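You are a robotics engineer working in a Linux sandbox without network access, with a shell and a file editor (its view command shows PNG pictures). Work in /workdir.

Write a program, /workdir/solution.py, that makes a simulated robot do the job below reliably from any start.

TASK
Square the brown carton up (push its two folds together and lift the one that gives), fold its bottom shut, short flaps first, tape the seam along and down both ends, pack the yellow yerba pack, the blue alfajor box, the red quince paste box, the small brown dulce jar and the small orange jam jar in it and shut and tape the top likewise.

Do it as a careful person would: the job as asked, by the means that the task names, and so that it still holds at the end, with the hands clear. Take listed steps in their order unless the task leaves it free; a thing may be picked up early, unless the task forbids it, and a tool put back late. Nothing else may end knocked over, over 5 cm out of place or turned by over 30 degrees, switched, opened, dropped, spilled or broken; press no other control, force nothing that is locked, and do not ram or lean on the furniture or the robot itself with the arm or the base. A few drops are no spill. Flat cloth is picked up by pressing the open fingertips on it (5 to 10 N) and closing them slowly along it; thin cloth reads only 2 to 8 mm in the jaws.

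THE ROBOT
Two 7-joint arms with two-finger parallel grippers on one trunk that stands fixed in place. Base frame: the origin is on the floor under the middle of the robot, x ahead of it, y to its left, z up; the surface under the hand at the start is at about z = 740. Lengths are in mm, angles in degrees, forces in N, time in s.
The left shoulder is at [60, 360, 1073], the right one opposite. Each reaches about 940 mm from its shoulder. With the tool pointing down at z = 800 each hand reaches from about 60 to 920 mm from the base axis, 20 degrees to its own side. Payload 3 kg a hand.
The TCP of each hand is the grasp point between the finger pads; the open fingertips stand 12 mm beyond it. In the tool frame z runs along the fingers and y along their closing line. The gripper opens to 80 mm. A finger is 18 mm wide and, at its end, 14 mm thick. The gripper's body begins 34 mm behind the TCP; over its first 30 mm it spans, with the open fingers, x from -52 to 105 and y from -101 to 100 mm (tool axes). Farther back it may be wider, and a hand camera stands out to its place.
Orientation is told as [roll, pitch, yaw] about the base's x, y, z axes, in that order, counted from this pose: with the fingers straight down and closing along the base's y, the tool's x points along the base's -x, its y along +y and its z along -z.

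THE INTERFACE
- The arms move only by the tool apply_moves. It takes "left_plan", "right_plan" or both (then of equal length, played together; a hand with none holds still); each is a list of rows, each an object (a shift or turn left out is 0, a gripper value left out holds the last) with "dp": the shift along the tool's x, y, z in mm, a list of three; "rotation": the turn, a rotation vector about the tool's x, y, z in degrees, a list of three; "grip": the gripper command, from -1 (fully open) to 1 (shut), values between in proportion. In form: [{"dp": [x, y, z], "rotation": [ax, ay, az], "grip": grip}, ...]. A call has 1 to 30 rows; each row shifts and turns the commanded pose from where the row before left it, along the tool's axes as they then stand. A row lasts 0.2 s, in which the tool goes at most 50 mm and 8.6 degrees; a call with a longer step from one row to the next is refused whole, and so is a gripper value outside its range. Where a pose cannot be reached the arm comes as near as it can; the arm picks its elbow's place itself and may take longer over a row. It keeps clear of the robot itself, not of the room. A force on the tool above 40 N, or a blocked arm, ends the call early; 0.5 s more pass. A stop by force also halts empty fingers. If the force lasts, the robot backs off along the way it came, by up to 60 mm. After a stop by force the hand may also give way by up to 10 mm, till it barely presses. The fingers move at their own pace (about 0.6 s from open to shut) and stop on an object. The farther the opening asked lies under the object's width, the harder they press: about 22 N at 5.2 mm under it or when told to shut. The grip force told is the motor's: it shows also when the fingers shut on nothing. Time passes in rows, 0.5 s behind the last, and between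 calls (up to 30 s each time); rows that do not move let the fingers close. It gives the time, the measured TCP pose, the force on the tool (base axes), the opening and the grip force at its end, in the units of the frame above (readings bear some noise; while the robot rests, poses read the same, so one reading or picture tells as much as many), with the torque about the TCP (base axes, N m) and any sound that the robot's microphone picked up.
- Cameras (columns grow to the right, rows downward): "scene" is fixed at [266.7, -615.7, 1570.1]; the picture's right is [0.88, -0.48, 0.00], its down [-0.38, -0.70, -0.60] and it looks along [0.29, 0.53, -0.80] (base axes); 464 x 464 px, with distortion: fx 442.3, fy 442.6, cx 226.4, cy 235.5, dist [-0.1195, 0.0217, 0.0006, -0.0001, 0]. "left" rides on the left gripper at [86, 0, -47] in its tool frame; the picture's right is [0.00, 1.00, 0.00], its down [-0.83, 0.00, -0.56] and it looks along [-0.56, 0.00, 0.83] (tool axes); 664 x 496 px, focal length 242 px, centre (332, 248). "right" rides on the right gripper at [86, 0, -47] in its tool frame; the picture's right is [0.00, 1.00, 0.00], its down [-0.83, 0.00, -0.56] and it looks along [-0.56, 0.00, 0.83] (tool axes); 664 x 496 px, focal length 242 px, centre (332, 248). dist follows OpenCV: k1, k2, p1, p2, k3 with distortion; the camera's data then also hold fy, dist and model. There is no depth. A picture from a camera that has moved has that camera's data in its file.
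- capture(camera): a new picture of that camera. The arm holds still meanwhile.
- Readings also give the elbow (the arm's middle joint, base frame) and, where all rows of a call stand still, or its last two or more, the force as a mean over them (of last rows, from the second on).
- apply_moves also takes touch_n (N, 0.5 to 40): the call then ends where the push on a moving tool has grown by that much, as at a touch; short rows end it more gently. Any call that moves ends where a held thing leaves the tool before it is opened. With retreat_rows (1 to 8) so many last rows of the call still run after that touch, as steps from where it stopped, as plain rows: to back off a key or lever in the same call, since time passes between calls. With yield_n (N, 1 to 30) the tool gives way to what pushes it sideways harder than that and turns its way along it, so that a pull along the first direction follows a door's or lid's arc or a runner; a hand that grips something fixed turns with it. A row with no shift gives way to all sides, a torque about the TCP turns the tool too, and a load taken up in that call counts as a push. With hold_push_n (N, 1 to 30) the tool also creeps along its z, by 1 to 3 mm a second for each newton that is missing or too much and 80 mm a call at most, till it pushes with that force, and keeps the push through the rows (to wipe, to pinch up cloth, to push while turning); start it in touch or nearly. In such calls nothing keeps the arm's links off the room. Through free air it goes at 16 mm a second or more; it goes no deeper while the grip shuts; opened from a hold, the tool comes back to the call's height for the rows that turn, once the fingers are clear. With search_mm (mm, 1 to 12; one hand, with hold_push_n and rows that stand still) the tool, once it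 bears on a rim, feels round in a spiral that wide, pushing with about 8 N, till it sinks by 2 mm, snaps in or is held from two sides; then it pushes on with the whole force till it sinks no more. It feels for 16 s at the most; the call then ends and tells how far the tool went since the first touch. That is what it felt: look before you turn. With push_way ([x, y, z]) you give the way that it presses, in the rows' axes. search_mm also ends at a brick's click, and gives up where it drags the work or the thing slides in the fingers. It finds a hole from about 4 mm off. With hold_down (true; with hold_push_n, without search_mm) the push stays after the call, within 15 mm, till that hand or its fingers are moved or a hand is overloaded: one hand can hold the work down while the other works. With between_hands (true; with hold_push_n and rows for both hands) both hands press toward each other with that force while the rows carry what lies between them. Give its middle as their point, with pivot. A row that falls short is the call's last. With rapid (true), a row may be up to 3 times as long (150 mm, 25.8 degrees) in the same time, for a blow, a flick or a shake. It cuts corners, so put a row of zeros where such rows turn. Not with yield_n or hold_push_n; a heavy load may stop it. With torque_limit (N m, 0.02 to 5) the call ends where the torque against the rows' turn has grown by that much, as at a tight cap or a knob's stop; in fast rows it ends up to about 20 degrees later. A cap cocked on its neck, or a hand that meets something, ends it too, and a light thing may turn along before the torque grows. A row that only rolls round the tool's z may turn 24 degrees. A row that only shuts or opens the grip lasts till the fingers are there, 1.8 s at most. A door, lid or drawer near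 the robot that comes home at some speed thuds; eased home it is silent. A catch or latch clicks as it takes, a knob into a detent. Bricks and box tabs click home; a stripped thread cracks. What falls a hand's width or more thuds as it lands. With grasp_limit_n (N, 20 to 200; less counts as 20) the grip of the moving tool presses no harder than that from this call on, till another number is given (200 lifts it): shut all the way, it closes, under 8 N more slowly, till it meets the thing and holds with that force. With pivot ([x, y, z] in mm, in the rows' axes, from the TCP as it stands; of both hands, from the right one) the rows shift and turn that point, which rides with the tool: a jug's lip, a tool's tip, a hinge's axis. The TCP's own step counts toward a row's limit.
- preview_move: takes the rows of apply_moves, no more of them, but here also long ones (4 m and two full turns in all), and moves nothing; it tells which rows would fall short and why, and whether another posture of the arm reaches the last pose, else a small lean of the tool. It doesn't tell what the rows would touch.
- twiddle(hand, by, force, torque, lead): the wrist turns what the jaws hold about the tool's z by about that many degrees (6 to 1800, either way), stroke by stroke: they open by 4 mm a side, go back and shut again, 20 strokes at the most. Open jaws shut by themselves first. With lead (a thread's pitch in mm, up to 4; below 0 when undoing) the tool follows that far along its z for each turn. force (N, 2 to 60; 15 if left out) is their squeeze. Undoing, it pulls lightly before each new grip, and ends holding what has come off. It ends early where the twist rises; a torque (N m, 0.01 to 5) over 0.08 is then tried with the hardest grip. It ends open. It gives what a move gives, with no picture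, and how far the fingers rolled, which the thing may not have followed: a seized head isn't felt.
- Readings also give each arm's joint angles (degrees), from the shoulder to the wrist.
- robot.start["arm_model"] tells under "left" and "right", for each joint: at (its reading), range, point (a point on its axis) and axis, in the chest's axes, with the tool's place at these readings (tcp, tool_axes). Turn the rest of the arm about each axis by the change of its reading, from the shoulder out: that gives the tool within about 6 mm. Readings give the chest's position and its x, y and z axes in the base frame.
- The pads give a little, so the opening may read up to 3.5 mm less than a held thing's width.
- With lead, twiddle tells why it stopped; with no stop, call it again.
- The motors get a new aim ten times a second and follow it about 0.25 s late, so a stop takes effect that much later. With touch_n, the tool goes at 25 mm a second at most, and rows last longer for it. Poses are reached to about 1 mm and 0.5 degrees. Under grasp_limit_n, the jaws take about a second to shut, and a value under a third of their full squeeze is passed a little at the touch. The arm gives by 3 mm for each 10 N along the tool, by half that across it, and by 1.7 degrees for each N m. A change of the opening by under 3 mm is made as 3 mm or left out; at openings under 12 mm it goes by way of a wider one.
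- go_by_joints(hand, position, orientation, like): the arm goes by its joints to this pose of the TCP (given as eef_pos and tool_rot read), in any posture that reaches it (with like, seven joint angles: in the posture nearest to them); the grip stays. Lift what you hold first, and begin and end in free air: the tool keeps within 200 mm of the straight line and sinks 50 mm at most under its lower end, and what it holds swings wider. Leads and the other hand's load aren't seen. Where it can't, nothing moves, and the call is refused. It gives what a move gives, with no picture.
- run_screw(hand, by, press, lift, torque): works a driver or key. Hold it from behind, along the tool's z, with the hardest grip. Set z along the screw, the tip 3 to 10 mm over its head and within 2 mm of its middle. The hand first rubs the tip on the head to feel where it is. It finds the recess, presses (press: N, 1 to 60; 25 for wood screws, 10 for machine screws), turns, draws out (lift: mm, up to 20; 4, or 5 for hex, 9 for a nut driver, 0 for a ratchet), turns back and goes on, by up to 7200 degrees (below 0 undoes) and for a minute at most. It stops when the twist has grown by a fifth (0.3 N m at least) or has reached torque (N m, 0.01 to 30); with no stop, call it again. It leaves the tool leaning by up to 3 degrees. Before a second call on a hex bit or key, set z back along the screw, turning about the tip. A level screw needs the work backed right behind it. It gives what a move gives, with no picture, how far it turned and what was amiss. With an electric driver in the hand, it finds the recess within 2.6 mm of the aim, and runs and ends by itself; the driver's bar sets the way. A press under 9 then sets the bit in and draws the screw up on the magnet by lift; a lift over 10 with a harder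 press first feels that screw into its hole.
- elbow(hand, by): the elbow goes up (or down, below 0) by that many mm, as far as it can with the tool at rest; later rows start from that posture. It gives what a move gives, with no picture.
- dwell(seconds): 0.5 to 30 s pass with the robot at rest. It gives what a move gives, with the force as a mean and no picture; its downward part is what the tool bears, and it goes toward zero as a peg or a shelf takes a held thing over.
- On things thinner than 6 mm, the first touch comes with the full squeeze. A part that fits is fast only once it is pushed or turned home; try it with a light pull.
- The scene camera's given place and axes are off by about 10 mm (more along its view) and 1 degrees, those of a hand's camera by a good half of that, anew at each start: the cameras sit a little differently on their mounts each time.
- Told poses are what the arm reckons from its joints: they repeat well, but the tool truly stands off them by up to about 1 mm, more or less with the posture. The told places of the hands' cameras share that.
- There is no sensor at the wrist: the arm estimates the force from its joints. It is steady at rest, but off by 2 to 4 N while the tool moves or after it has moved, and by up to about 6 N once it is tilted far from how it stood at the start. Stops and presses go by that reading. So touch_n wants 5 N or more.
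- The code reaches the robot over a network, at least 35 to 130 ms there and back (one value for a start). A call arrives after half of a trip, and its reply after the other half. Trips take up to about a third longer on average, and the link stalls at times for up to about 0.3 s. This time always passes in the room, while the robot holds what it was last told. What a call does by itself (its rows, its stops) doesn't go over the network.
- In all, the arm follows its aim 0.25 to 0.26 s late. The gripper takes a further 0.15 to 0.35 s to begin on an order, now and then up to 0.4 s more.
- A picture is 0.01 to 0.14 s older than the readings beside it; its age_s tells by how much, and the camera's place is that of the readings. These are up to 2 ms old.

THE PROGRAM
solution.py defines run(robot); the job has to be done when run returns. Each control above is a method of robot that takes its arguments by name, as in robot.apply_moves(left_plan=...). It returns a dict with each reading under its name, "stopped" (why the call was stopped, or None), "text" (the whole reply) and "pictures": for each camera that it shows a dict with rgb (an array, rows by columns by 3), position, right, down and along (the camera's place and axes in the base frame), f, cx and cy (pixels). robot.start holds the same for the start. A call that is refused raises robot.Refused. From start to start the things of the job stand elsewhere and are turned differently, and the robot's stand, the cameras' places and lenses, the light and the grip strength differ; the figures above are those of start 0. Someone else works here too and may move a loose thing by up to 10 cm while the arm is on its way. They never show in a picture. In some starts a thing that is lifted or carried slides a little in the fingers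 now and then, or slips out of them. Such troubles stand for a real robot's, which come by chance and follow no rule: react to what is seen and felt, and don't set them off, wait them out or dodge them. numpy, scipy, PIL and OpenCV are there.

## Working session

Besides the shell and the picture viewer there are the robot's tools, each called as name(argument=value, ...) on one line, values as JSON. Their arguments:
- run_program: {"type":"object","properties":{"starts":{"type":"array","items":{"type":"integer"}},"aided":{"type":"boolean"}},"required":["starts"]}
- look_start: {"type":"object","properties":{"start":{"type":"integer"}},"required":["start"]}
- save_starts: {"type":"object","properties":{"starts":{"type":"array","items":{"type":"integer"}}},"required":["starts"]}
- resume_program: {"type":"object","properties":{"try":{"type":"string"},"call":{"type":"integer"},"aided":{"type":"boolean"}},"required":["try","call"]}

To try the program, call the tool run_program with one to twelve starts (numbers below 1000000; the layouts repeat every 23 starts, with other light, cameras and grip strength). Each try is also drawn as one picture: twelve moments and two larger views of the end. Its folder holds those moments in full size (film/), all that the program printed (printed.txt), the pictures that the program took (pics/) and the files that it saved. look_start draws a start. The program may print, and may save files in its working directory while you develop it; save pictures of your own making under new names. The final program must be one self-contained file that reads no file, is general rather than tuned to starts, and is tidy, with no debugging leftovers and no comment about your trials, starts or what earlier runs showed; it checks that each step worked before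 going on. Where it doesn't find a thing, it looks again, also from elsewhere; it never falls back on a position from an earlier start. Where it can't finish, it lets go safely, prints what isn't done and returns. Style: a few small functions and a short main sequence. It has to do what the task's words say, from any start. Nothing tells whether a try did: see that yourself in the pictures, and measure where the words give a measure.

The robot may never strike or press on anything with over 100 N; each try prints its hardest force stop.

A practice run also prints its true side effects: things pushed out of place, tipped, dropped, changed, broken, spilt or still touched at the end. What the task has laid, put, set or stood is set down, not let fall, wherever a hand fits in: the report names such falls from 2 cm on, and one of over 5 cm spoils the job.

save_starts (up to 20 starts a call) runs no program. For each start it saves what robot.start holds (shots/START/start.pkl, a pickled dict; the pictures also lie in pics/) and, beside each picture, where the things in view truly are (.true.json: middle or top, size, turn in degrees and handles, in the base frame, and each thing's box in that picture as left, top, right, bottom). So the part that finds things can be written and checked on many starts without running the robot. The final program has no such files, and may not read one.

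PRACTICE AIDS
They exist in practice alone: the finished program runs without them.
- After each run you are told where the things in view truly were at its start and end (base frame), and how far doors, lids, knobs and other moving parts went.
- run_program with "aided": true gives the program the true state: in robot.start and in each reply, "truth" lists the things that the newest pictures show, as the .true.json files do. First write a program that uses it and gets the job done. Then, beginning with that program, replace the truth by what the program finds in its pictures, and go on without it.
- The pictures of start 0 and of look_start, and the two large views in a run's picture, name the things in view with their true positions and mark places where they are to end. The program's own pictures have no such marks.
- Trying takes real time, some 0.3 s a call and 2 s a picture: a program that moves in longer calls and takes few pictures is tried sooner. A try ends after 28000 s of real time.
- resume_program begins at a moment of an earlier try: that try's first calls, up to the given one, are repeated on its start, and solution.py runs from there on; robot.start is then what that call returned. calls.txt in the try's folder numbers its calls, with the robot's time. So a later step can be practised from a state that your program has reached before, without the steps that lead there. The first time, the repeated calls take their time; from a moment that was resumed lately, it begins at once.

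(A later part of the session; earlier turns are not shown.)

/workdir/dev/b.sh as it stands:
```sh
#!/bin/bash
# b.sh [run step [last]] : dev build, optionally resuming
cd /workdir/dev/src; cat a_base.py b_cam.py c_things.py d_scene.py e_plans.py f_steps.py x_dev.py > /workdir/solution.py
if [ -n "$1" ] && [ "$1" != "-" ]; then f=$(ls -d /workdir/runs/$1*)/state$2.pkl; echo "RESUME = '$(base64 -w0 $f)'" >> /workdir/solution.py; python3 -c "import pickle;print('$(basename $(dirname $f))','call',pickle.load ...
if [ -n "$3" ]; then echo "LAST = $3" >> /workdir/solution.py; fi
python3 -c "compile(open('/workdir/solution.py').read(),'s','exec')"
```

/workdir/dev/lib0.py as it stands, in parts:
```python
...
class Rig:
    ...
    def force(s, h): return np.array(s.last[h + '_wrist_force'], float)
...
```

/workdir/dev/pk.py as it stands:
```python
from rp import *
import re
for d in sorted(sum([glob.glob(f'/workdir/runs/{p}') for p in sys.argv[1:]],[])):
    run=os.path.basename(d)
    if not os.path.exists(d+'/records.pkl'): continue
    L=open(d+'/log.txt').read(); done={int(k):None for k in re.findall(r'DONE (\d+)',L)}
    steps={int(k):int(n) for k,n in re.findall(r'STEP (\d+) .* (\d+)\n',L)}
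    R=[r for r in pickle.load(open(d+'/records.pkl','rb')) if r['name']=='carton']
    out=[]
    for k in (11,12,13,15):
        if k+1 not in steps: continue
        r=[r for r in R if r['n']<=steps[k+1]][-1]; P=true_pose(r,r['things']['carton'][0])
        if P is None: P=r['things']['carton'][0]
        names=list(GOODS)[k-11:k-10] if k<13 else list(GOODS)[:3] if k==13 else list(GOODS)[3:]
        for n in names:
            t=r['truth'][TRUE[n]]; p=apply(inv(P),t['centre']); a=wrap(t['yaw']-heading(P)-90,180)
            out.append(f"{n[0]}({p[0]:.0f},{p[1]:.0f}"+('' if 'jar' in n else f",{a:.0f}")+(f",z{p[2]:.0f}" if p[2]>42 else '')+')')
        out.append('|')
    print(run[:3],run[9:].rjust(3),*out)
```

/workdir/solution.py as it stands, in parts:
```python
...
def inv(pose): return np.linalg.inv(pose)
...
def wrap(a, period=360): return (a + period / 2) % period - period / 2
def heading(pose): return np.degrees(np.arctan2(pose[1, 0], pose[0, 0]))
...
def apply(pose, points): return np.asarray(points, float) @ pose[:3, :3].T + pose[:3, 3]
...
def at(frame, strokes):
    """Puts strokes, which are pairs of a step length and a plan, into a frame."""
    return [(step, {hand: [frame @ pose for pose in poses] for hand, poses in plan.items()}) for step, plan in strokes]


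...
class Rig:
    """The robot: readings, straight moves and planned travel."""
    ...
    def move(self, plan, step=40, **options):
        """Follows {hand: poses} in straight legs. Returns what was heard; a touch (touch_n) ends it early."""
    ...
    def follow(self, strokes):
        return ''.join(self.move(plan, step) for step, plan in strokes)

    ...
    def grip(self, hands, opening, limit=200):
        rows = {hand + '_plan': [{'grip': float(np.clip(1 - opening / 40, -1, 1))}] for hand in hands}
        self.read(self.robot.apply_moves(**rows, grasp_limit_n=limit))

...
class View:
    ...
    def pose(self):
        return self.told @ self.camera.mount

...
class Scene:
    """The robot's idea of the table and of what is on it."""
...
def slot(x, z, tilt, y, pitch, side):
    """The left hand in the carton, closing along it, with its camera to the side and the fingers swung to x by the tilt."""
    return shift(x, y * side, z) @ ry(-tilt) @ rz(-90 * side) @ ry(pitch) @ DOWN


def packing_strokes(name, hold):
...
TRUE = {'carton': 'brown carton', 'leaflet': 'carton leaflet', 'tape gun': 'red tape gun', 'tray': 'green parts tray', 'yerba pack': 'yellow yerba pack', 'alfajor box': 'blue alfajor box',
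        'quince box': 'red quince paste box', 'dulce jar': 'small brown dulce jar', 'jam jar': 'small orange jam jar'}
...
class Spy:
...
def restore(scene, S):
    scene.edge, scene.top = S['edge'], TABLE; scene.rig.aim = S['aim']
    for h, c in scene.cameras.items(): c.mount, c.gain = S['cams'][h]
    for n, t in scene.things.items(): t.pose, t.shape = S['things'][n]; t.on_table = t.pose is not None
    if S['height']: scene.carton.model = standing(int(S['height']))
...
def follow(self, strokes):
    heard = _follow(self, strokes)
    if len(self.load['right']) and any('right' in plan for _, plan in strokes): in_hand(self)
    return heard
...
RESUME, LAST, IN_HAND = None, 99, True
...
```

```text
Trying to pack the dulce jar: stopped in row 22 (left hand): the force on the tool changed by as much as was asked; the commanded pose now lies on the row's line, as far along as the tool got.
Trying to pack the dulce jar: stopped in row 21 (left hand): the force on the tool changed by as much as was asked; the commanded pose now lies on the row's line, as far along as the tool got.
Trying to pack the dulce jar: stopped in row 22 (left hand): the force on the tool changed by as much as was asked; the commanded pose now lies on the row's line, as far along as the tool got.
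Trying to pack the dulce jar: stopped in row 22 (left hand): the force on the tool changed by as much as was asked; the commanded pose now lies on the row's line, as far along as the tool got.
Trying to pack the dulce jar: stopped in row 22 (left hand): the force on the tool changed by as much as was asked; the commanded pose now lies on the row's line, as far along as the tool got.
failed at pack the dulce jar 686 Trouble('gave up')

start 47: the program ran to its end; ended at 1121 s after 640 calls; force stops 0; side effects: none; picture: runs/090_start47/film.png
truly, at the start (base frame, mm): yellow yerba pack middle [738.0, 192.0, 775.0], turned 65.0 degrees; brown carton inside top [706.0, -156.0, 823.0], turned -112.0 degrees; blue alfajor box middle [654.0, 231.0, 771.0], turned 65.0 degrees; red quince paste box middle [860.0, 136.0, 767.0], turned 65.0 degrees; small brown dulce jar middle [784.0, 114.0, 779.0], turned 65.0 degrees; small orange jam jar middle [828.0, 208.0, 779.0], turned 65.0 degrees; brown carton back bottom flap middle [603.0, -287.0, 751.0], turned to 0.0 degrees (shut 90.0, open 0.0); brown carton right bottom flap middle [592.0, -326.0, 745.0], turned to -0.0 degrees (shut 90.0, open 0.0); brown carton back wall middle [688.0, -321.0, 751.0], turned to 178.0 degrees (shut 90.0, open 0.0); brown carton back top flap middle [773.0, -355.0, 751.0], turned to 0.0 degrees (shut 90.0, open 0.0); brown carton front bottom flap middle [663.0, -138.0, 742.0], turned to 0.0 degrees (shut 90.0, open 0.0); brown carton left bottom flap middle [681.0, -103.0, 748.0], turned to 0.0 degrees (shut 90.0, open 0.0); brown carton left wall middle [762.0, -135.0, 748.0], turned to 2.0 degrees (shut 90.0, open 0.0); brown carton front top flap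 middle [832.0, -206.0, 742.0], turned to 0.0 degrees (shut 90.0, open 0.0); red tape gun middle [686.0, -588.0, 769.0], turned 11.0 degrees; brown carton left top flap middle [843.0, -168.0, 748.0], turned to 0.0 degrees (shut 90.0, open 0.0)
truly, at the end (base frame, mm): brown carton middle [571.0, -105.0, 792.0], turned 23.0 degrees; brown carton left top flap middle [530.0, -209.0, 839.0], turned to 89.8 degrees (shut 90.0, open 0.0); brown carton right top flap middle [681.0, -149.0, 839.0], turned to 89.8 degrees (shut 90.0, open 0.0); brown carton back top flap middle [624.0, -216.0, 843.0], turned to 90.1 degrees (shut 90.0, open 0.0); brown carton front top flap middle [587.0, -142.0, 843.0], turned to 90.1 degrees (shut 90.0, open 0.0); brown carton left wall middle [493.0, -226.0, 792.0], turned to 87.7 degrees (shut 90.0, open 0.0); brown carton right wall middle [718.0, -132.0, 792.0], turned to 87.7 degrees (shut 90.0, open 0.0); brown carton back wall middle [640.0, -253.0, 792.0], turned to 92.3 degrees (shut 90.0, open 0.0); green parts tray middle [750.0, 187.0, 746.0], turned 65.0 degrees; red tape gun middle [688.0, -586.0, 769.0], turned 12.0 degrees
truly, parts that move: brown carton back bottom flap turns from 90 (shut) to 0 (open) degrees: 0 at the start, 0 to 90.3 on the way, 90 at the end; brown carton right bottom flap turns from 90 (shut) to 0 (open) degrees: -0 at the start, -0 to 164.6 on the way, 89.7 at the end; brown carton back wall turns from 90 (shut) to 0 (open) degrees: 178 at the start, 45.7 to 178 on the way, 92.3 at the end; brown carton back top flap turns from 90 (shut) to 0 (open) degrees: 0 at the start, -65.6 to 90.1 on the way, 90.1 at the end; brown carton front bottom flap turns from 90 (shut) to 0 (open) degrees: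 0 at the start, -0.1 to 90.3 on the way, 90 at the end; brown carton left bottom flap turns from 90 (shut) to 0 (open) degrees: 0 at the start, 0 to 164.8 on the way, 89.7 at the end; brown carton left wall turns from 90 (shut) to 0 (open) degrees: 2 at the start, 2 to 134.3 on the way, 87.7 at the end; brown carton front top flap turns from 90 (shut) to 0 (open) degrees: 0 at the start, -64.9 to 90.2 on the way, 90.1 at the end
all done 640 1585

start 49: the program ran to its end; ended at 1147 s after 693 calls; force stops 0; side effects: none; picture: runs/090_start49/film.png
truly, at the start (base frame, mm): brown carton middle [610.0, -235.0, 742.0], turned -90.0 degrees; yellow yerba pack middle [567.0, 80.0, 775.0], turned 158.0 degrees; brown carton inside top [565.0, -235.0, 823.0], turned -90.0 degrees; blue alfajor box middle [533.0, -6.0, 771.0], turned 158.0 degrees; red quince paste box middle [618.0, 205.0, 767.0], turned 158.0 degrees; small brown dulce jar middle [643.0, 130.0, 779.0], turned 158.0 degrees; small orange jam jar middle [547.0, 169.0, 779.0], turned 158.0 degrees; brown carton back bottom flap middle [519.0, -395.0, 751.0], turned to 0.0 degrees (shut 90.0, open 0.0); brown carton back wall middle [610.0, -395.0, 751.0], turned to 178.0 degrees (shut 90.0, open 0.0); brown carton front bottom flap middle [519.0, -235.0, 742.0], turned to 0.0 degrees (shut 90.0, open 0.0); brown carton left bottom flap middle [523.0, -195.0, 748.0], turned to 0.0 degrees (shut 90.0, open 0.0); green parts tray middle [572.0, 92.0, 746.0], turned 158.0 degrees; brown carton back top flap middle [701.0, -395.0, 751.0], turned to 0.0 degrees (shut 90.0, open 0.0); brown carton left wall middle [610.0, -195.0, 748.0], turned to 2.0 degrees (shut 90.0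, open 0.0); brown carton front top flap middle [701.0, -235.0, 742.0], turned to 0.0 degrees (shut 90.0, open 0.0); brown carton left top flap middle [697.0, -195.0, 748.0], turned to 0.0 degrees (shut 90.0, open 0.0)
truly, at the end (base frame, mm): brown carton middle [509.0, -176.0, 792.0], turned 29.0 degrees; brown carton right top flap middle [623.0, -208.0, 839.0], turned to 89.7 degrees (shut 90.0, open 0.0); brown carton left top flap middle [479.0, -284.0, 839.0], turned to 89.7 degrees (shut 90.0, open 0.0); brown carton front top flap middle [528.0, -211.0, 843.0], turned to 90.0 degrees (shut 90.0, open 0.0); brown carton back top flap middle [574.0, -280.0, 843.0], turned to 89.9 degrees (shut 90.0, open 0.0); brown carton right wall middle [658.0, -187.0, 792.0], turned to 87.6 degrees (shut 90.0, open 0.0); brown carton left wall middle [444.0, -305.0, 792.0], turned to 87.6 degrees (shut 90.0, open 0.0); brown carton back wall middle [593.0, -316.0, 792.0], turned to 92.4 degrees (shut 90.0, open 0.0); green parts tray middle [572.0, 91.0, 746.0], turned 158.0 degrees; red tape gun middle [632.0, -634.0, 769.0], turned 0.0 degrees
truly, parts that move: brown carton back bottom flap turns from 90 (shut) to 0 (open) degrees: 0 at the start, 0 to 90.3 on the way, 90 at the end; brown carton back wall turns from 90 (shut) to 0 (open) degrees: 178 at the start, 45.8 to 178 on the way, 92.4 at the end; brown carton front bottom flap turns from 90 (shut) to 0 (open) degrees: 0 at the start, 0 to 90.3 on the way, 90 at the end; brown carton left bottom flap turns from 90 (shut) to 0 (open) degrees: 0 at the start, 0 to 165 on the way, 89.7 at the end; brown carton back top flap turns from 90 (shut) to 0 (open) degrees: 0 at the start, -66.7 to 89.9 on the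 way, 89.9 at the end; brown carton left wall turns from 90 (shut) to 0 (open) degrees: 2 at the start, 2 to 134.2 on the way, 87.6 at the end; brown carton front top flap turns from 90 (shut) to 0 (open) degrees: 0 at the start, -64.5 to 90.1 on the way, 90 at the end; brown carton left top flap turns from 90 (shut) to 0 (open) degrees: 0 at the start, -0.2 to 99.5 on the way, 89.7 at the end
Trying to pack the dulce jar: stopped in row 22 (left hand): the force on the tool changed by as much as was asked; the commanded pose now lies on the row's line, as far along as the tool got.
all done 693 1405

start 82: the program ran to its end; ended at 1110 s after 645 calls; force stops 0; side effects: none; picture: runs/090_start82/film.png
truly, at the start (base frame, mm): brown carton middle [645.0, -176.0, 742.0], turned -79.0 degrees; yellow yerba pack middle [752.0, 158.0, 775.0], turned -121.0 degrees; brown carton inside top [601.0, -185.0, 823.0], turned -79.0 degrees; blue alfajor box middle [831.0, 112.0, 771.0], turned -121.0 degrees; red quince paste box middle [636.0, 227.0, 767.0], turned -121.0 degrees; small brown dulce jar middle [714.0, 241.0, 779.0], turned -121.0 degrees; small orange jam jar middle [661.0, 152.0, 779.0], turned -121.0 degrees; brown carton front bottom flap middle [555.0, -194.0, 742.0], turned to 0.0 degrees (shut 90.0, open 0.0); brown carton left bottom flap middle [551.0, -154.0, 748.0], turned to 0.0 degrees (shut 90.0, open 0.0); brown carton back bottom flap middle [586.0, -351.0, 751.0], turned to 0.0 degrees (shut 90.0, open 0.0); brown carton left wall middle [637.0, -137.0, 748.0], turned to 2.0 degrees (shut 90.0, open 0.0); brown carton back wall middle [675.0, -333.0, 751.0], turned to 178.0 degrees (shut 90.0, open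 0.0); brown carton left top flap middle [723.0, -120.0, 748.0], turned to 0.0 degrees (shut 90.0, open 0.0); brown carton front top flap middle [734.0, -159.0, 742.0], turned to 0.0 degrees (shut 90.0, open 0.0); brown carton back top flap middle [765.0, -316.0, 751.0], turned to 0.0 degrees (shut 90.0, open 0.0); green parts tray middle [741.0, 165.0, 746.0], turned -121.0 degrees
truly, at the end (base frame, mm): brown carton middle [561.0, -108.0, 792.0], turned 23.0 degrees; brown carton right top flap middle [672.0, -151.0, 839.0], turned to 89.7 degrees (shut 90.0, open 0.0); brown carton left top flap middle [521.0, -212.0, 839.0], turned to 89.7 degrees (shut 90.0, open 0.0); brown carton front top flap middle [577.0, -145.0, 843.0], turned to 90.0 degrees (shut 90.0, open 0.0); brown carton back top flap middle [616.0, -218.0, 843.0], turned to 90.0 degrees (shut 90.0, open 0.0); brown carton right wall middle [709.0, -134.0, 792.0], turned to 87.6 degrees (shut 90.0, open 0.0); brown carton left wall middle [484.0, -229.0, 792.0], turned to 87.6 degrees (shut 90.0, open 0.0); brown carton back wall middle [632.0, -256.0, 792.0], turned to 92.4 degrees (shut 90.0, open 0.0); green parts tray middle [741.0, 165.0, 746.0], turned -121.0 degrees; red tape gun middle [639.0, -628.0, 769.0], turned 0.0 degrees
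truly, parts that move: brown carton front bottom flap turns from 90 (shut) to 0 (open) degrees: 0 at the start, 0 to 90.3 on the way, 90 at the end; brown carton left bottom flap turns from 90 (shut) to 0 (open) degrees: 0 at the start, 0 to 164.4 on the way, 89.7 at the end; brown carton back bottom flap turns from 90 (shut) to 0 (open) degrees: 0 at the start, 0 to 90.2 on the way, 90 at the end; brown carton left wall turns from 90 (shut) to 0 (open) degrees: 2 at the start, 2 to 134 on the way, 87.6 at the end; brown carton back wall turns from 90 (shut) to 0 (open) degrees: 178 at the start, 46 to 178 on the way, 92.4 at the end; brown carton left top flap turns from 90 (shut) to 0 (open) degrees: 0 at the start, -1 to 100.6 on the way, 89.7 at the end; brown carton front top flap turns from 90 (shut) to 0 (open) degrees: 0 at the start, -64.7 to 90 on the way, 90 at the end; brown carton back top flap turns from 90 (shut) to 0 (open) degrees: 0 at the start, -66.5 to 90 on the way, 90 at the end
Trying to pack the jam jar: stopped in row 5 (left hand): the held thing left the tool; the commanded pose is now the measured one.
all done 645 1506

start 50: the program ran to its end; ended at 1145 s after 670 calls; force stops 0; side effects: none; picture: runs/090_start50/film.png
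truly, at the start (base frame, mm): brown carton middle [619.0, -287.0, 742.0], turned -66.0 degrees; yellow yerba pack middle [812.0, 95.0, 775.0], turned 155.0 degrees; brown carton inside top [578.0, -305.0, 823.0], turned -66.0 degrees; blue alfajor box middle [773.0, 12.0, 771.0], turned 155.0 degrees; red quince paste box middle [869.0, 218.0, 767.0], turned 155.0 degrees; small brown dulce jar middle [891.0, 141.0, 779.0], turned 155.0 degrees; small orange jam jar middle [796.0, 185.0, 779.0], turned 155.0 degrees; brown carton left wall middle [603.0, -251.0, 748.0], turned to 2.0 degrees (shut 90.0, open 0.0); brown carton left bottom flap middle [523.0, -286.0, 748.0], turned to 0.0 degrees (shut 90.0, open 0.0); brown carton front bottom flap middle [535.0, -324.0, 742.0], turned to 0.0 degrees (shut 90.0, open 0.0); green parts tray middle [817.0, 107.0, 746.0], turned 155.0 degrees; brown carton left top flap middle [683.0, -216.0, 748.0], turned to 0.0 degrees (shut 90.0, open 0.0); brown carton front top flap middle [703.0, -251.0, 742.0], turned to 0.0 degrees (shut 90.0, open 0.0); brown carton back wall middle [683.0, -434.0, 751.0], turned to 178.0 degrees (shut 90.0, open 0.0); brown carton back bottom flap middle [599.0, -470.0, 751.0], turned to 0.0 degrees (shut 90.0, open 0.0); brown carton back top flap middle [767.0, -397.0, 751.0], turned to 0.0 degrees (shut 90.0, open 0.0)
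truly, at the end (base frame, mm): brown carton middle [575.0, -107.0, 792.0], turned 22.0 degrees; brown carton right top flap middle [684.0, -153.0, 839.0], turned to 89.9 degrees (shut 90.0, open 0.0); brown carton left top flap middle [532.0, -210.0, 839.0], turned to 89.9 degrees (shut 90.0, open 0.0); brown carton front top flap middle [590.0, -145.0, 843.0], turned to 90.1 degrees (shut 90.0, open 0.0); brown carton back top flap middle [626.0, -219.0, 843.0], turned to 90.1 degrees (shut 90.0, open 0.0); brown carton right wall middle [722.0, -137.0, 792.0], turned to 87.6 degrees (shut 90.0, open 0.0); brown carton left wall middle [495.0, -227.0, 792.0], turned to 87.6 degrees (shut 90.0, open 0.0); brown carton back wall middle [641.0, -257.0, 792.0], turned to 92.4 degrees (shut 90.0, open 0.0); green parts tray middle [817.0, 107.0, 746.0], turned 155.0 degrees; red tape gun middle [734.0, -645.0, 769.0], turned 24.0 degrees
truly, parts that move: brown carton left wall turns from 90 (shut) to 0 (open) degrees: 2 at the start, 2 to 134.3 on the way, 87.6 at the end; brown carton left bottom flap turns from 90 (shut) to 0 (open) degrees: 0 at the start, 0 to 164.6 on the way, 89.7 at the end; brown carton front bottom flap turns from 90 (shut) to 0 (open) degrees: 0 at the start, -0.1 to 90.3 on the way, 90 at the end; brown carton left top flap turns from 90 (shut) to 0 (open) degrees: 0 at the start, -1.4 to 99.1 on the way, 89.9 at the end; brown carton front top flap turns from 90 (shut) to 0 (open) degrees: 0 at the start, -64.2 to 90.2 on the way, 90.1 at the end; brown carton back wall turns from 90 (shut) to 0 (open) degrees: 178 at the start, 45.7 to 178 on the way, 92.4 at the end; brown carton back bottom flap turns from 90 (shut) to 0 (open) degrees: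 0 at the start, 0 to 90.2 on the way, 90 at the end; brown carton back top flap turns from 90 (shut) to 0 (open) degrees: 0 at the start, -67.2 to 90.1 on the way, 90.1 at the end
Trying to pack the dulce jar: stopped in row 22 (left hand): the force on the tool changed by as much as was asked; the commanded pose now lies on the row's line, as far along as the tool got.
all done 670 1543

start 51: the program ran to its end; ended at 1283 s after 742 calls; force stops 0; side effects: parcel dulce is still touched; picture: runs/090_start51/film.png
truly, at the start (base frame, mm): brown carton middle [598.0, -124.0, 742.0], turned -78.0 degrees; yellow yerba pack middle [677.0, 216.0, 775.0], turned -106.0 degrees; brown carton inside top [555.0, -134.0, 823.0], turned -78.0 degrees; blue alfajor box middle [766.0, 191.0, 771.0], turned -106.0 degrees; red quince paste box middle [547.0, 252.0, 767.0], turned -106.0 degrees; small brown dulce jar middle [619.0, 286.0, 779.0], turned -106.0 degrees; small orange jam jar middle [591.0, 186.0, 779.0], turned -106.0 degrees; brown carton left wall middle [590.0, -85.0, 748.0], turned to 2.0 degrees (shut 90.0, open 0.0); brown carton front bottom flap middle [509.0, -143.0, 742.0], turned to 0.0 degrees (shut 90.0, open 0.0); brown carton back wall middle [632.0, -281.0, 751.0], turned to 178.0 degrees (shut 90.0, open 0.0); brown carton left bottom flap middle [505.0, -103.0, 748.0], turned to 0.0 degrees (shut 90.0, open 0.0); brown carton back bottom flap middle [542.0, -300.0, 751.0], turned to 0.0 degrees (shut 90.0, open 0.0); brown carton front top flap middle [688.0, -105.0, 742.0], turned to 0.0 degrees (shut 90.0, open 0.0); brown carton left top flap middle [676.0, -67.0, 748.0], turned to 0.0 degrees (shut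 90.0, open 0.0); green parts tray middle [664.0, 219.0, 746.0], turned -106.0 degrees; brown carton back top flap middle [721.0, -262.0, 751.0], turned to 0.0 degrees (shut 90.0, open 0.0)
truly, at the end (base frame, mm): brown carton middle [556.0, -117.0, 792.0], turned 26.0 degrees; yellow yerba pack middle [512.0, -223.0, 777.0], turned -58.0 degrees; blue alfajor box middle [655.0, -173.0, 773.0], turned 102.0 degrees; red quince paste box middle [549.0, -200.0, 770.0], turned 122.0 degrees; small brown dulce jar middle [616.0, -213.0, 832.0], turned 15.0 degrees; brown carton back top flap middle [641.0, -281.0, 878.0], turned to -31.2 degrees (shut 90.0, open 0.0); brown carton back wall middle [632.0, -262.0, 792.0], turned to 92.3 degrees (shut 90.0, open 0.0); brown carton back bottom flap middle [615.0, -225.0, 742.0], turned to 90.0 degrees (shut 90.0, open 0.0); brown carton right top flap middle [704.0, -136.0, 880.0], turned to -0.4 degrees (shut 90.0, open 0.0); brown carton right wall middle [704.0, -137.0, 792.0], turned to 87.7 degrees (shut 90.0, open 0.0); brown carton front top flap middle [547.0, -98.0, 878.0], turned to -30.8 degrees (shut 90.0, open 0.0); brown carton left top flap middle [483.0, -243.0, 880.0], turned to -1.3 degrees (shut 90.0, open 0.0); brown carton right bottom flap middle [668.0, -156.0, 745.0], turned to 89.7 degrees (shut 90.0, open 0.0); brown carton front bottom flap middle [573.0, -154.0, 742.0], turned to 90.0 degrees (shut 90.0, open 0.0); brown carton left bottom flap middle [520.0, -223.0, 745.0], turned to 89.7 degrees (shut 90.0, open 0.0); brown carton left wall middle [484.0, -243.0, 792.0], turned to 87.7 degrees (shut 90.0, open 0.0)
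truly, parts that move: brown carton left wall turns from 90 (shut) to 0 (open) degrees: 2 at the start, 2 to 134.3 on the way, 87.7 at the end; brown carton front bottom flap turns from 90 (shut) to 0 (open) degrees: 0 at the start, 0 to 90.3 on the way, 90 at the end; brown carton back wall turns from 90 (shut) to 0 (open) degrees: 178 at the start, 45.7 to 178 on the way, 92.3 at the end; brown carton left bottom flap turns from 90 (shut) to 0 (open) degrees: 0 at the start, 0 to 165.3 on the way, 89.7 at the end; brown carton back bottom flap turns from 90 (shut) to 0 (open) degrees: 0 at the start, 0 to 90.3 on the way, 90 at the end; brown carton front top flap turns from 90 (shut) to 0 (open) degrees: 0 at the start, -65.2 to 1.9 on the way, -30.8 at the end; brown carton left top flap turns from 90 (shut) to 0 (open) degrees: 0 at the start, -2.1 to 0 on the way, -1.3 at the end; brown carton back top flap turns from 90 (shut) to 0 (open) degrees: 0 at the start, -66.4 to 0.7 on the way, -31.2 at the end
Trying to pack the dulce jar: stopped in row 22 (left hand): the force on the tool changed by as much as was asked; the commanded pose now lies on the row's line, as far along as the tool got.
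Trying to pack the dulce jar: stopped in row 22 (left hand): the force on the tool changed by as much as was asked; the commanded pose now lies on the row's line, as far along as the tool got.
Trying to pack the dulce jar: stopped in row 22 (left hand): the force on the tool changed by as much as was asked; the commanded pose now lies on the row's line, as far along as the tool got.
Trying to pack the dulce jar: stopped in row 21 (left hand): the force on the tool changed by as much as was asked; the commanded pose now lies on the row's line, as far along as the tool got.
Trying to pack the dulce jar: stopped in row 22 (left hand): the force on the tool changed by as much as was asked; the commanded pose now lies on the row's line, as far along as the tool got.
Trying to pack the dulce jar: stopped in row 21 (left hand): the force on the tool changed by as much as was asked; the commanded pose now lies on the row's line, as far along as the tool got.
Trying to pack the dulce jar: stopped in row 22 (left hand): the force on the tool changed by as much as was asked; the commanded pose now lies on the row's line, as far along as the tool got.
failed at pack the dulce jar 739 Trouble('gave up')

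start 52: the program ran to its end; ended at 1369 s after 796 calls; force stops 0; side effects: parcel dulce is still touched; picture: runs/090_start52/film.png
truly, at the start (base frame, mm): brown carton middle [606.0, -113.0, 742.0], turned -103.0 degrees; yellow yerba pack middle [654.0, 174.0, 775.0], turned 95.0 degrees; brown carton inside top [563.0, -103.0, 823.0], turned -103.0 degrees; blue alfajor box middle [562.0, 166.0, 771.0], turned 95.0 degrees; red quince paste box middle [789.0, 186.0, 767.0], turned 95.0 degrees; small brown dulce jar middle [733.0, 129.0, 779.0], turned 95.0 degrees; small orange jam jar middle [724.0, 232.0, 779.0], turned 95.0 degrees; brown carton back wall middle [570.0, -269.0, 751.0], turned to 178.0 degrees (shut 90.0, open 0.0); brown carton right wall middle [561.0, -308.0, 745.0], turned to 2.0 degrees (shut 90.0, open 0.0); brown carton back top flap middle [659.0, -290.0, 751.0], turned to 0.0 degrees (shut 90.0, open 0.0); brown carton back bottom flap middle [481.0, -248.0, 751.0], turned to 0.0 degrees (shut 90.0, open 0.0); green parts tray middle [667.0, 175.0, 746.0], turned 95.0 degrees; brown carton front top flap middle [695.0, -134.0, 742.0], turned to 0.0 degrees (shut 90.0, open 0.0); brown carton left wall middle [616.0, -74.0, 748.0], turned to 2.0 degrees (shut 90.0, open 0.0); brown carton front bottom flap middle [518.0, -93.0, 742.0], turned to 0.0 degrees (shut 90.0, open 0.0); brown carton left top flap middle [701.0, -94.0, 748.0], turned to 0.0 degrees (shut 90.0, open 0.0)
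truly, at the end (base frame, mm): brown carton middle [503.0, -68.0, 792.0], turned 35.0 degrees; yellow yerba pack middle [477.0, -179.0, 777.0], turned 131.0 degrees; blue alfajor box middle [613.0, -104.0, 773.0], turned -68.0 degrees; red quince paste box middle [514.0, -152.0, 770.0], turned -50.0 degrees; small brown dulce jar middle [582.0, -149.0, 833.0], turned 161.0 degrees; brown carton back top flap middle [615.0, -215.0, 878.0], turned to -31.6 degrees (shut 90.0, open 0.0); brown carton back wall middle [603.0, -198.0, 792.0], turned to 92.4 degrees (shut 90.0, open 0.0); brown carton right top flap middle [653.0, -62.0, 880.0], turned to -0.9 degrees (shut 90.0, open 0.0); brown carton back bottom flap middle [580.0, -165.0, 742.0], turned to 90.0 degrees (shut 90.0, open 0.0); brown carton right wall middle [653.0, -63.0, 792.0], turned to 87.6 degrees (shut 90.0, open 0.0); brown carton front top flap middle [491.0, -51.0, 878.0], turned to -30.7 degrees (shut 90.0, open 0.0); brown carton right bottom flap middle [620.0, -87.0, 745.0], turned to 89.7 degrees (shut 90.0, open 0.0); brown carton front bottom flap middle [527.0, -102.0, 742.0], turned to 90.0 degrees (shut 90.0, open 0.0); brown carton left top flap middle [454.0, -204.0, 880.0], turned to -0.0 degrees (shut 90.0, open 0.0); brown carton left bottom flap middle [486.0, -179.0, 745.0], turned to 89.7 degrees (shut 90.0, open 0.0); brown carton left wall middle [454.0, -204.0, 792.0], turned to 87.6 degrees (shut 90.0, open 0.0)
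truly, parts that move: brown carton back wall turns from 90 (shut) to 0 (open) degrees: 178 at the start, 46 to 178 on the way, 92.4 at the end; brown carton right wall turns from 90 (shut) to 0 (open) degrees: 2 at the start, 2 to 134 on the way, 87.6 at the end; brown carton back top flap turns from 90 (shut) to 0 (open) degrees: 0 at the start, -66.8 to 0.9 on the way, -31.6 at the end; brown carton back bottom flap turns from 90 (shut) to 0 (open) degrees: 0 at the start, 0 to 90.3 on the way, 90 at the end; brown carton front top flap turns from 90 (shut) to 0 (open) degrees: 0 at the start, -64.9 to 1.9 on the way, -30.7 at the end; brown carton left wall turns from 90 (shut) to 0 (open) degrees: 2 at the start, 2 to 134 on the way, 87.6 at the end; brown carton front bottom flap turns from 90 (shut) to 0 (open) degrees: 0 at the start, -0.1 to 90.3 on the way, 90 at the end; brown carton left top flap turns from 90 (shut) to 0 (open) degrees: 0 at the start, 0 to 0 on the way, -0 at the end
Trying to pack the dulce jar: stopped in row 21 (left hand): the force on the tool changed by as much as was asked; the commanded pose now lies on the row's line, as far along as the tool got.
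Trying to pack the dulce jar: stopped in row 22 (left hand): the force on the tool changed by as much as was asked; the commanded pose now lies on the row's line, as far along as the tool got.
Trying to pack the dulce jar: stopped in row 22 (left hand): the force on the tool changed by as much as was asked; the commanded pose now lies on the row's line, as far along as the tool got.
Trying to pack the dulce jar: stopped in row 22 (left hand): the force on the tool changed by as much as was asked; the commanded pose now lies on the row's line, as far along as the tool got.
Trying to pack the dulce jar: stopped in row 22 (left hand): the force on the tool changed by as much as was asked; the commanded pose now lies on the row's line, as far along as the tool got.
Trying to pack the dulce jar: stopped in row 21 (left hand): the force on the tool changed by as much as was asked; the commanded pose now lies on the row's line, as far along as the tool got.
Trying to pack the dulce jar: stopped in row 22 (left hand): the force on the tool changed by as much as was asked; the commanded pose now lies on the row's line, as far along as the tool got.
failed at pack the dulce jar 793 Trouble('gave up')

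start 53: the program ran to its end; ended at 1250 s after 817 calls; force stops 0; side effects: none; picture: runs/090_start53/film.png
truly, at the start (base frame, mm): brown carton middle [621.0, -280.0, 742.0], turned -86.0 degrees; yellow yerba pack middle [667.0, 82.0, 775.0], turned -128.0 degrees; brown carton inside top [577.0, -284.0, 823.0], turned -86.0 degrees; blue alfajor box middle [739.0, 25.0, 771.0], turned -128.0 degrees; red quince paste box middle [561.0, 166.0, 767.0], turned -128.0 degrees; small brown dulce jar middle [640.0, 169.0, 779.0], turned -128.0 degrees; small orange jam jar middle [576.0, 88.0, 779.0], turned -128.0 degrees; green parts tray middle [656.0, 90.0, 746.0], turned -128.0 degrees; brown carton left bottom flap middle [531.0, -247.0, 748.0], turned to 0.0 degrees (shut 90.0, open 0.0); brown carton front bottom flap middle [530.0, -287.0, 742.0], turned to 0.0 degrees (shut 90.0, open 0.0); brown carton back bottom flap middle [542.0, -447.0, 751.0], turned to 0.0 degrees (shut 90.0, open 0.0); brown carton left wall middle [618.0, -240.0, 748.0], turned to 2.0 degrees (shut 90.0, open 0.0); brown carton back wall middle [633.0, -440.0, 751.0], turned to 178.0 degrees (shut 90.0, open 0.0)
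truly, at the end (base frame, mm): brown carton middle [545.0, -148.0, 792.0], turned 25.0 degrees; brown carton right top flap middle [657.0, -187.0, 839.0], turned to 89.8 degrees (shut 90.0, open 0.0); brown carton left top flap middle [509.0, -254.0, 839.0], turned to 89.8 degrees (shut 90.0, open 0.0); brown carton front top flap middle [562.0, -185.0, 843.0], turned to 90.1 degrees (shut 90.0, open 0.0); brown carton back top flap middle [603.0, -256.0, 843.0], turned to 90.1 degrees (shut 90.0, open 0.0); brown carton right wall middle [693.0, -168.0, 792.0], turned to 87.6 degrees (shut 90.0, open 0.0); brown carton left wall middle [472.0, -272.0, 792.0], turned to 87.6 degrees (shut 90.0, open 0.0); brown carton back wall middle [620.0, -293.0, 792.0], turned to 92.4 degrees (shut 90.0, open 0.0); green parts tray middle [656.0, 90.0, 746.0], turned -128.0 degrees; red tape gun middle [674.0, -659.0, 769.0], turned 22.0 degrees
truly, parts that move: brown carton left bottom flap turns from 90 (shut) to 0 (open) degrees: 0 at the start, 0 to 164.6 on the way, 89.7 at the end; brown carton front bottom flap turns from 90 (shut) to 0 (open) degrees: 0 at the start, -0.1 to 90.3 on the way, 90 at the end; brown carton back bottom flap turns from 90 (shut) to 0 (open) degrees: 0 at the start, 0 to 90.3 on the way, 90 at the end; brown carton left wall turns from 90 (shut) to 0 (open) degrees: 2 at the start, 2 to 134 on the way, 87.6 at the end; brown carton back wall turns from 90 (shut) to 0 (open) degrees: 178 at the start, 46 to 178 on the way, 92.4 at the end; brown carton back top flap turns from 90 (shut) to 0 (open) degrees: 0 at the start, -66.7 to 90.1 on the way, 90.1 at the end; brown carton front top flap turns from 90 (shut) to 0 (open) degrees: 0 at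 the start, -64.2 to 90.1 on the way, 90.1 at the end; brown carton left top flap turns from 90 (shut) to 0 (open) degrees: 0 at the start, -0.6 to 97.4 on the way, 89.8 at the end
Trying to pack the dulce jar: stopped in row 22 (left hand): the force on the tool changed by as much as was asked; the commanded pose now lies on the row's line, as far along as the tool got.
Trying to tape the top: stopped (right hand): the held thing left the tool; the commanded pose is now the measured one.
all done 817 1521

start 54: the program ran to its end; ended at 1020 s after 607 calls; force stops 0; side effects: none; picture: runs/090_start54/film.png
truly, at the start (base frame, mm): yellow yerba pack middle [616.0, 177.0, 775.0], turned 124.0 degrees; brown carton inside top [450.0, -172.0, 823.0], turned -89.0 degrees; blue alfajor box middle [540.0, 125.0, 771.0], turned 124.0 degrees; red quince paste box middle [728.0, 252.0, 767.0], turned 124.0 degrees; small brown dulce jar middle [707.0, 175.0, 779.0], turned 124.0 degrees; small orange jam jar middle [650.0, 262.0, 779.0], turned 124.0 degrees; alfajor middle [420.0, 928.0, 889.0], turned 0.0 degrees; dessert plate middle [390.0, 928.0, 875.0], turned 0.0 degrees; brown carton front top flap middle [586.0, -170.0, 742.0], turned to 0.0 degrees (shut 90.0, open 0.0); brown carton back top flap middle [588.0, -330.0, 751.0], turned to 0.0 degrees (shut 90.0, open 0.0); brown carton left top flap middle [582.0, -130.0, 748.0], turned to 0.0 degrees (shut 90.0, open 0.0); brown carton back wall middle [497.0, -331.0, 751.0], turned to 178.0 degrees (shut 90.0, open 0.0); brown carton left wall middle [494.0, -131.0, 748.0], turned to 2.0 degrees (shut 90.0, open 0.0); brown carton front bottom flap middle [403.0, -172.0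, 742.0], turned to 0.0 degrees (shut 90.0, open 0.0); brown carton left bottom flap middle [407.0, -132.0, 748.0], turned to 0.0 degrees (shut 90.0, open 0.0); brown carton back bottom flap middle [405.0, -332.0, 751.0], turned to 0.0 degrees (shut 90.0, open 0.0)
truly, at the end (base frame, mm): brown carton middle [505.0, -87.0, 792.0], turned 32.0 degrees; brown carton right top flap middle [620.0, -113.0, 839.0], turned to 90.0 degrees (shut 90.0, open 0.0); brown carton left top flap middle [481.0, -196.0, 839.0], turned to 90.0 degrees (shut 90.0, open 0.0); brown carton front top flap middle [526.0, -121.0, 843.0], turned to 90.3 degrees (shut 90.0, open 0.0); brown carton back top flap middle [575.0, -188.0, 843.0], turned to 90.2 degrees (shut 90.0, open 0.0); brown carton right wall middle [654.0, -90.0, 792.0], turned to 87.6 degrees (shut 90.0, open 0.0); brown carton left wall middle [447.0, -219.0, 792.0], turned to 87.6 degrees (shut 90.0, open 0.0); brown carton back wall middle [597.0, -222.0, 792.0], turned to 92.4 degrees (shut 90.0, open 0.0); green parts tray middle [627.0, 184.0, 746.0], turned 124.0 degrees; red tape gun middle [587.0, -532.0, 769.0], turned 7.0 degrees
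truly, parts that move: brown carton front top flap turns from 90 (shut) to 0 (open) degrees: 0 at the start, -65.2 to 90.3 on the way, 90.3 at the end; brown carton back top flap turns from 90 (shut) to 0 (open) degrees: 0 at the start, -65.9 to 90.2 on the way, 90.2 at the end; brown carton left top flap turns from 90 (shut) to 0 (open) degrees: 0 at the start, -1.5 to 99.4 on the way, 90 at the end; brown carton back wall turns from 90 (shut) to 0 (open) degrees: 178 at the start, 45.9 to 178 on the way, 92.4 at the end; brown carton left wall turns from 90 (shut) to 0 (open) degrees: 2 at the start, 2 to 134.1 on the way, 87.6 at the end; brown carton front bottom flap turns from 90 (shut) to 0 (open) degrees: 0 at the start, -0.1 to 90.3 on the way, 90 at the end; brown carton left bottom flap turns from 90 (shut) to 0 (open) degrees: 0 at the start, 0 to 165.2 on the way, 89.7 at the end; brown carton back bottom flap turns from 90 (shut) to 0 (open) degrees: 0 at the start, 0 to 90.2 on the way, 90 at the end
all done 607 1286

start 55: the program ran to its end; ended at 1043 s after 656 calls; force stops 0; side effects: none; picture: runs/090_start55/film.png
truly, at the start (base frame, mm): brown carton middle [413.0, -165.0, 742.0], turned -79.0 degrees; yellow yerba pack middle [558.0, 169.0, 775.0], turned 101.0 degrees; brown carton inside top [370.0, -174.0, 823.0], turned -79.0 degrees; blue alfajor box middle [468.0, 151.0, 771.0], turned 101.0 degrees; red quince paste box middle [690.0, 196.0, 767.0], turned 101.0 degrees; small brown dulce jar middle [642.0, 133.0, 779.0], turned 101.0 degrees; small orange jam jar middle [621.0, 235.0, 779.0], turned 101.0 degrees; carton leaflet middle [721.0, -226.0, 873.0], turned -84.0 degrees; brown carton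 back top flap middle [532.0, -306.0, 751.0], turned to 0.0 degrees (shut 90.0, open 0.0); brown carton right top flap middle [536.0, -346.0, 745.0], turned to -0.0 degrees (shut 90.0, open 0.0); green parts tray middle [571.0, 172.0, 746.0], turned 101.0 degrees; brown carton back wall middle [443.0, -323.0, 751.0], turned to 178.0 degrees (shut 90.0, open 0.0); brown carton right wall middle [450.0, -362.0, 745.0], turned to 2.0 degrees (shut 90.0, open 0.0); brown carton front top flap middle [503.0, -149.0, 742.0], turned to 0.0 degrees (shut 90.0, open 0.0); brown carton left top flap middle [492.0, -110.0, 748.0], turned to 0.0 degrees (shut 90.0, open 0.0); brown carton back bottom flap middle [353.0, -339.0, 751.0], turned to 0.0 degrees (shut 90.0, open 0.0)
truly, at the end (base frame, mm): brown carton middle [403.0, -68.0, 792.0], turned 48.0 degrees; brown carton right top flap middle [521.0, -61.0, 839.0], turned to 90.0 degrees (shut 90.0, open 0.0); brown carton left top flap middle [411.0, -180.0, 839.0], turned to 90.0 degrees (shut 90.0, open 0.0); brown carton right wall middle [547.0, -30.0, 792.0], turned to 87.6 degrees (shut 90.0, open 0.0); brown carton left wall middle [385.0, -211.0, 792.0], turned to 87.6 degrees (shut 90.0, open 0.0); brown carton front top flap middle [433.0, -96.0, 843.0], turned to 90.3 degrees (shut 90.0, open 0.0); brown carton back top flap middle [499.0, -146.0, 843.0], turned to 90.2 degrees (shut 90.0, open 0.0); green parts tray middle [571.0, 172.0, 746.0], turned 101.0 degrees; brown carton back wall middle [529.0, -173.0, 792.0], turned to 92.4 degrees (shut 90.0, open 0.0); red tape gun middle [424.0, -580.0, 769.0], turned 14.0 degrees; carton leaflet middle [724.0, -227.0, 873.0], turned -85.0 degrees
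truly, parts that move: brown carton back top flap turns from 90 (shut) to 0 (open) degrees: 0 at the start, -66.5 to 90.2 on the way, 90.2 at the end; brown carton right top flap turns from 90 (shut) to 0 (open) degrees: -0 at the start, -0.9 to 90 on the way, 90 at the end; brown carton back wall turns from 90 (shut) to 0 (open) degrees: 178 at the start, 45.9 to 178 on the way, 92.4 at the end; brown carton right wall turns from 90 (shut) to 0 (open) degrees: 2 at the start, 2 to 134.1 on the way, 87.6 at the end; brown carton front top flap turns from 90 (shut) to 0 (open) degrees: 0 at the start, -65.4 to 90.3 on the way, 90.3 at the end; brown carton left top flap turns from 90 (shut) to 0 (open) degrees: 0 at the start, -1.5 to 99.7 on the way, 90 at the end; brown carton back bottom flap turns from 90 (shut) to 0 (open) degrees: 0 at the start, 0 to 90.3 on the way, 90 at the end; brown carton right bottom flap turns from 90 (shut) to 0 (open) degrees: -0 at the start, -0 to 166.5 on the way, 89.7 at the end
Trying to pack the dulce jar: stopped in row 6 (left hand): the held thing left the tool; the commanded pose is now the measured one.
all done 656 1276
```

```bash
cd /workdir/dev; python3 pk.py '090_*'; cd ../runs; for d in 090_*; do echo -n "$d "; grep '^H alf' $d/log.txt | tr '\n' ' '; awk '/^STEP 1[1-6]/{printf "| s%s ",$2} /^F .* carton/{if(s)printf "%s,%s,%s ",$5,$6,$7} /^STEP 11/{s=1} /^STEP 15/{exit}' $d/log.txt | cut -c1-120; echo; done
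```

```text
090  27 y(-86,10,5) | a(56,21,2) | y(-93,10,2) a(56,21,2) q(-46,10,6) |
090  39 y(-82,9,5) | a(72,11,-2) | y(-87,8,6) a(72,11,-2) q(-43,9,6) | d(14,-32) j(13,32) |
090  44 y(-89,7,5) | a(66,-10,-13) | y(-89,7,5) a(66,-10,-13) q(-46,10,5) | d(12,-28) j(14,32) |
090  47 y(-83,8,6) | a(72,4,-8) | y(-89,6,4) a(72,4,-8) q(-45,9,6) | d(13,-30) j(13,35) |
090  49 y(-83,7,6) | a(69,-7,-12) | y(-88,7,6) a(69,-7,-12) q(-43,9,6) | d(13,-32) j(13,32) |
090  50 y(-83,2,6) | a(66,-10,-15) | y(-88,1,6) a(66,-10,-15) q(-45,7,6) | d(10,-34) j(12,33) |
090  51 y(-84,7,5) | a(62,-11,-15) | y(-88,7,6) a(63,-11,-15) q(-45,11,6) |
090  52 y(-84,7,6) | a(65,-11,-14) | y(-88,8,5) a(66,-12,-14) q(-43,8,4) |
090  53 y(-89,5,5) | a(68,-10,-13) | y(-89,5,5) a(69,-10,-13) q(-43,8,4) | d(11,-31) j(14,30) |
090  54 y(-83,7,5) | a(71,14,1) | y(-90,5,4) a(71,14,1) q(-46,9,6) | d(12,-32) j(12,37) |
090  55 y(-83,9,5) | a(63,19,2) | y(-88,8,6) a(65,20,2) q(-42,9,6) | d(14,-29) j(14,33) |
090  82 y(-89,4,5) | a(73,-10,-18) | y(-89,4,4) a(73,-10,-18) q(-42,8,5) | d(16,-30) j(15,30) |
090_start27 H alfajor box (-16, 8, -1) 51.0 | s11 595.,-178.,23.] | s12 621.,-175.,25.] | s13 621.,-174.,25.] | s14 620.,-173.,26.] 620.,-173.,25.] 620.,-173.,26.] 

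090_start39 H alfajor box (-16, 8, -1) 52.3 | s11 547.,-241.,28.] | s12 564.,-240.,27.] | s13 564.,-240.,27.] | s14 564.,-240.,27.] | s15 

090_start44 H alfajor box (-16, 8, -1) 50.8 | s11 600.,-178.,21.] | s12 618.,-179.,21.] | s13 619.,-180.,21.] | s14 617.,-181.,21.] 618.,-180.,21.] | s15 

090_start47 H alfajor box (-16, 8, -1) 51.2 | s11 593.,-180.,23.] | s12 608.,-183.,23.] | s13 608.,-183.,23.] | s14 608.,-183.,23.] | s15 

090_start49 H alfajor box (-16, 8, -1) 51.1 | s11 534.,-250.,28.] | s12 553.,-248.,29.] | s13 553.,-248.,29.] | s14 552.,-249.,29.] 553.,-248.,28.] | s15 

090_start50 H alfajor box (-16, 8, -1) 51.0 | s11 592.,-182.,21.] | s12 608.,-183.,22.] | s13 606.,-183.,22.] | s14 607.,-187.,22.] 607.,-184.,22.] | s15 

090_start51 H alfajor box (-16, 8, -1) 51.0 | s11 574.,-191.,26.] | s12 595.,-188.,26.] | s13 594.,-188.,26.] | s14 592.,-191.,26.] 593.,-191.,26.] 593.,-192.,26.] 

090_start52 H alfajor box (-16, 8, -1) 51.0 | s11 536.,-137.,36.] | s12 555.,-133.,35.] | s13 555.,-133.,35.] | s14 554.,-132.,36.] 554.,-132.,36.] 554.,-132.,36.] 

090_start53 H alfajor box (-16, 8, -1) 51.1 | s11 566.,-221.,27.] | s12 584.,-222.,25.] | s13 584.,-222.,25.] | s14 582.,-223.,26.] 584.,-223.,25.] | s15 

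090_start54 H alfajor box (-16, 8, -1) 51.0 | s11 537.,-156.,35.] | s12 552.,-155.,32.] | s13 551.,-155.,32.] | s14 551.,-155.,32.] | s15 

090_start55 H alfajor box (-16, 8, -1) 51.2 | s11 449.,-134.,49.] | s12 469.,-119.,48.] | s13 468.,-120.,48.] | s14 465.,-124.,48.] 468.,-120.,48.] 468.,-120.,48.] 

090_start82 H alfajor box (-16, 8, -1) 51.2 | s11 585.,-184.,25.] | s12 600.,-183.,23.] | s13 599.,-183.,23.] | s14 599.,-183.,23.] | s15 
```

```bash
cd /workdir/runs; sed -n '/^H alf/,/STEP 13/p' 090_start27/log.txt | grep -v go_by | cut -c1-150; sed -n '/^H yer/,/STEP 12/p' 090_start27/log.txt | grep -v go_by | cut -c1-150 | tail -12; grep -h "^F .* carton" 090_start27/log.txt | sed -n '11,14p'
```

```text
H alfajor box (-16, 8, -1) 51.0
  453 apply [27,35,23,79,-12,61,-196] l [-1,1,-3] [0,-1,0] 51.0 80.1 
  454 apply [35,52,11,83,-25,36,-188] l [-2,-1,-3] [0,0,-1] 51.0 80.1 
  455 apply [35,53,11,83,-25,35,-188] l [0,1,1] [0,0,-1] 51.0 80.1 stopped in row 7 (left hand): the force on the tool changed by as much as was asked
  456 apply [35,53,11,83,-25,35,-188] l [0,1,2] [0,-1,-1] 61.2 80.1 
  457 apply [28,51,20,82,-17,42,-195] l [-1,0,-2] [0,-1,-1] 61.2 80.1 
  458 apply [28,51,20,82,-17,42,-195] l [-1,1,-2] [0,-1,-1] 0.0 80.1 
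  459 apply [17,59,33,87,-18,26,-197] l [-2,1,-1] [0,-1,-1] 0.0 80.1 
  460 apply [22,58,25,85,-24,23,-193] l [-3,-5,1] [0,-1,-1] 0.0 80.1 
  461 apply [23,58,25,85,-24,23,-193] l [-1,0,1] [1,0,0] 26.8 80.1 
  462 apply [22,58,25,85,-24,23,-193] l [1,-1,3] [1,0,0] 53.5 80.1 
  463 apply [22,58,25,85,-24,23,-193] l [-1,-2,0] [2,0,-1] 27.5 80.1 
  464 apply [18,37,32,86,-16,45,-194] l [-1,2,0] [0,0,-1] 27.5 80.1 
  465 apply [18,36,32,87,-16,45,-194] l [-1,3,-2] [0,0,-1] 80.1 80.1 
F 467 carton [ 621. -175.   25.] [-32. -31.  -0.   0.] [0.7] err [0.2 0.6] -1.0 Bb90 Bf90 Bl90 Br90 Tb-31 Tf-30 Tl-1 Tr-0 w88
V seen_inside 0.99
DONE 12 fmax 6
STEP 13 pack the quince box 467
  435 apply [23,51,27,86,-24,38,-190] l [-1,0,-1] [0,-1,0] 0.0 80.1 
  436 apply [23,58,26,81,-26,36,-192] l [0,2,3] [1,0,-1] 0.0 80.1 
  437 apply [20,60,31,80,-21,40,-196] l [-2,0,-1] [1,0,-1] 0.0 80.1 
  438 apply [19,60,31,80,-21,40,-196] l [-1,1,0] [1,-1,-1] 39.8 80.1 
  439 apply [19,60,31,80,-21,40,-196] l [-1,0,0] [1,-1,-1] 79.9 80.1 
  440 apply [19,60,31,80,-21,40,-196] l [-1,0,0] [0,0,-1] 39.8 80.1 
  441 apply [16,39,35,84,-18,48,-195] l [-1,2,-1] [0,0,0] 39.8 80.1 
  442 apply [16,38,35,84,-18,47,-194] l [-1,0,-1] [0,0,0] 79.9 80.1 
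F 444 carton [ 595. -178.   23.] [-33. -32.   0.  -1.] [0.78] err [-0.5 -0. ] -0.3 Bb90 Bf90 Bl90 Br90 Tb-31 Tf-30 Tl-0 Tr-0 w88
V seen_inside 1.0
DONE 11 fmax 4
STEP 12 pack the alfajor box 444
F 305 carton [ 598. -164.   23.] [88. 87. 85. 84.] [0.7] err [ 1.4 -1.8] 0.1 Bb90 Bf90 Bl91 Br90 Tb-0 Tf2 Tl0 Tr-0 w88
F 337 carton [ 640. -187.   22.] [88. 87. 85. 84.] [0.65] err [ 0.8 -1.7] 0.1 Bb90 Bf90 Bl91 Br90 Tb1 Tf1 Tl0 Tr-0 w88
F 357 carton [ 640. -187.   22.] [88. 87. 84. 84.] [0.68] err [ 0.8 -1.7] -0.0 Bb90 Bf90 Bl91 Br90 Tb1 Tf1 Tl0 Tr-0 w88
F 387 carton [ 638. -187.   22.] [ 1. -1. -5. -1.] [0.74] err [ 1.4 -1.1] 0.3 Bb90 Bf90 Bl90 Br90 Tb1 Tf0 Tl0 Tr-0 w88
```

```bash
cd /workdir/dev; cat > exp6.py <<'E'

def run(robot):
    S = pickle.loads(base64.b64decode(RESUME)); spy = Spy(robot, S['n']); scene = Scene(Rig(spy)); restore(scene, S); rig = scene.rig
    rig.aim = dict(rig.pose)
    carton, name = scene.carton, 'alfajor box'; C = []
    def show(tag):
        spy.capture(camera='left'); spy.capture(camera='right')
        t = spy.T[TRUE[name]]; F = carton.pose[:3, :3].T @ rig.force['left']
        c = apply(inv(carton.pose), spy.T['brown carton']['centre'])[:2] - [0, 81.75]
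        print(tag, 'box', (apply(inv(carton.pose), t['centre']) - [*c, 0]).round(), round(wrap(t['yaw'] - heading(carton.pose) - 90, 180)), 'tilt', t.get('tilt'), 'hand', apply(inv(carton.pose), rig.pose['left'][:3, 3]).round(), F.round(), 'carton', c.round())
    strokes = at(carton.pose, packing_strokes(name, HOLD))
    rig.grip(['left'], 61)
    rig.follow(strokes[2:3])
    rig.grip(['left'], 0)
    def go(step, *stations): rig.move({'left': [carton.pose @ slot(*s, *LANE) for s in stations]}, step)
    go(10, (BEHIND[0], 82, BEHIND[2]), BEHIND); show('behind')
    for s in PUSH:
        if isinstance(s, tuple): go(STEP, s)
        else: rig.grip(['left'], s)
        show(s)
E
cat > e6.sh <<'E'
#!/bin/bash
cd /workdir/dev; ./b.sh ${RUN:-090_start27} 12 >/dev/null; cat exp6.py >> ../solution.py; echo "HOLD=(-16,8,-1); STEP=5; $1" >> ../solution.py
E
chmod +x e6.sh; ./e6.sh "LANE=(4,22,-1); BEHIND=(-24,46,-10); PUSH=[(-12,49,-6),(0,52,-3),(14,55,0),27,54]"
```

```text
(no output)
```

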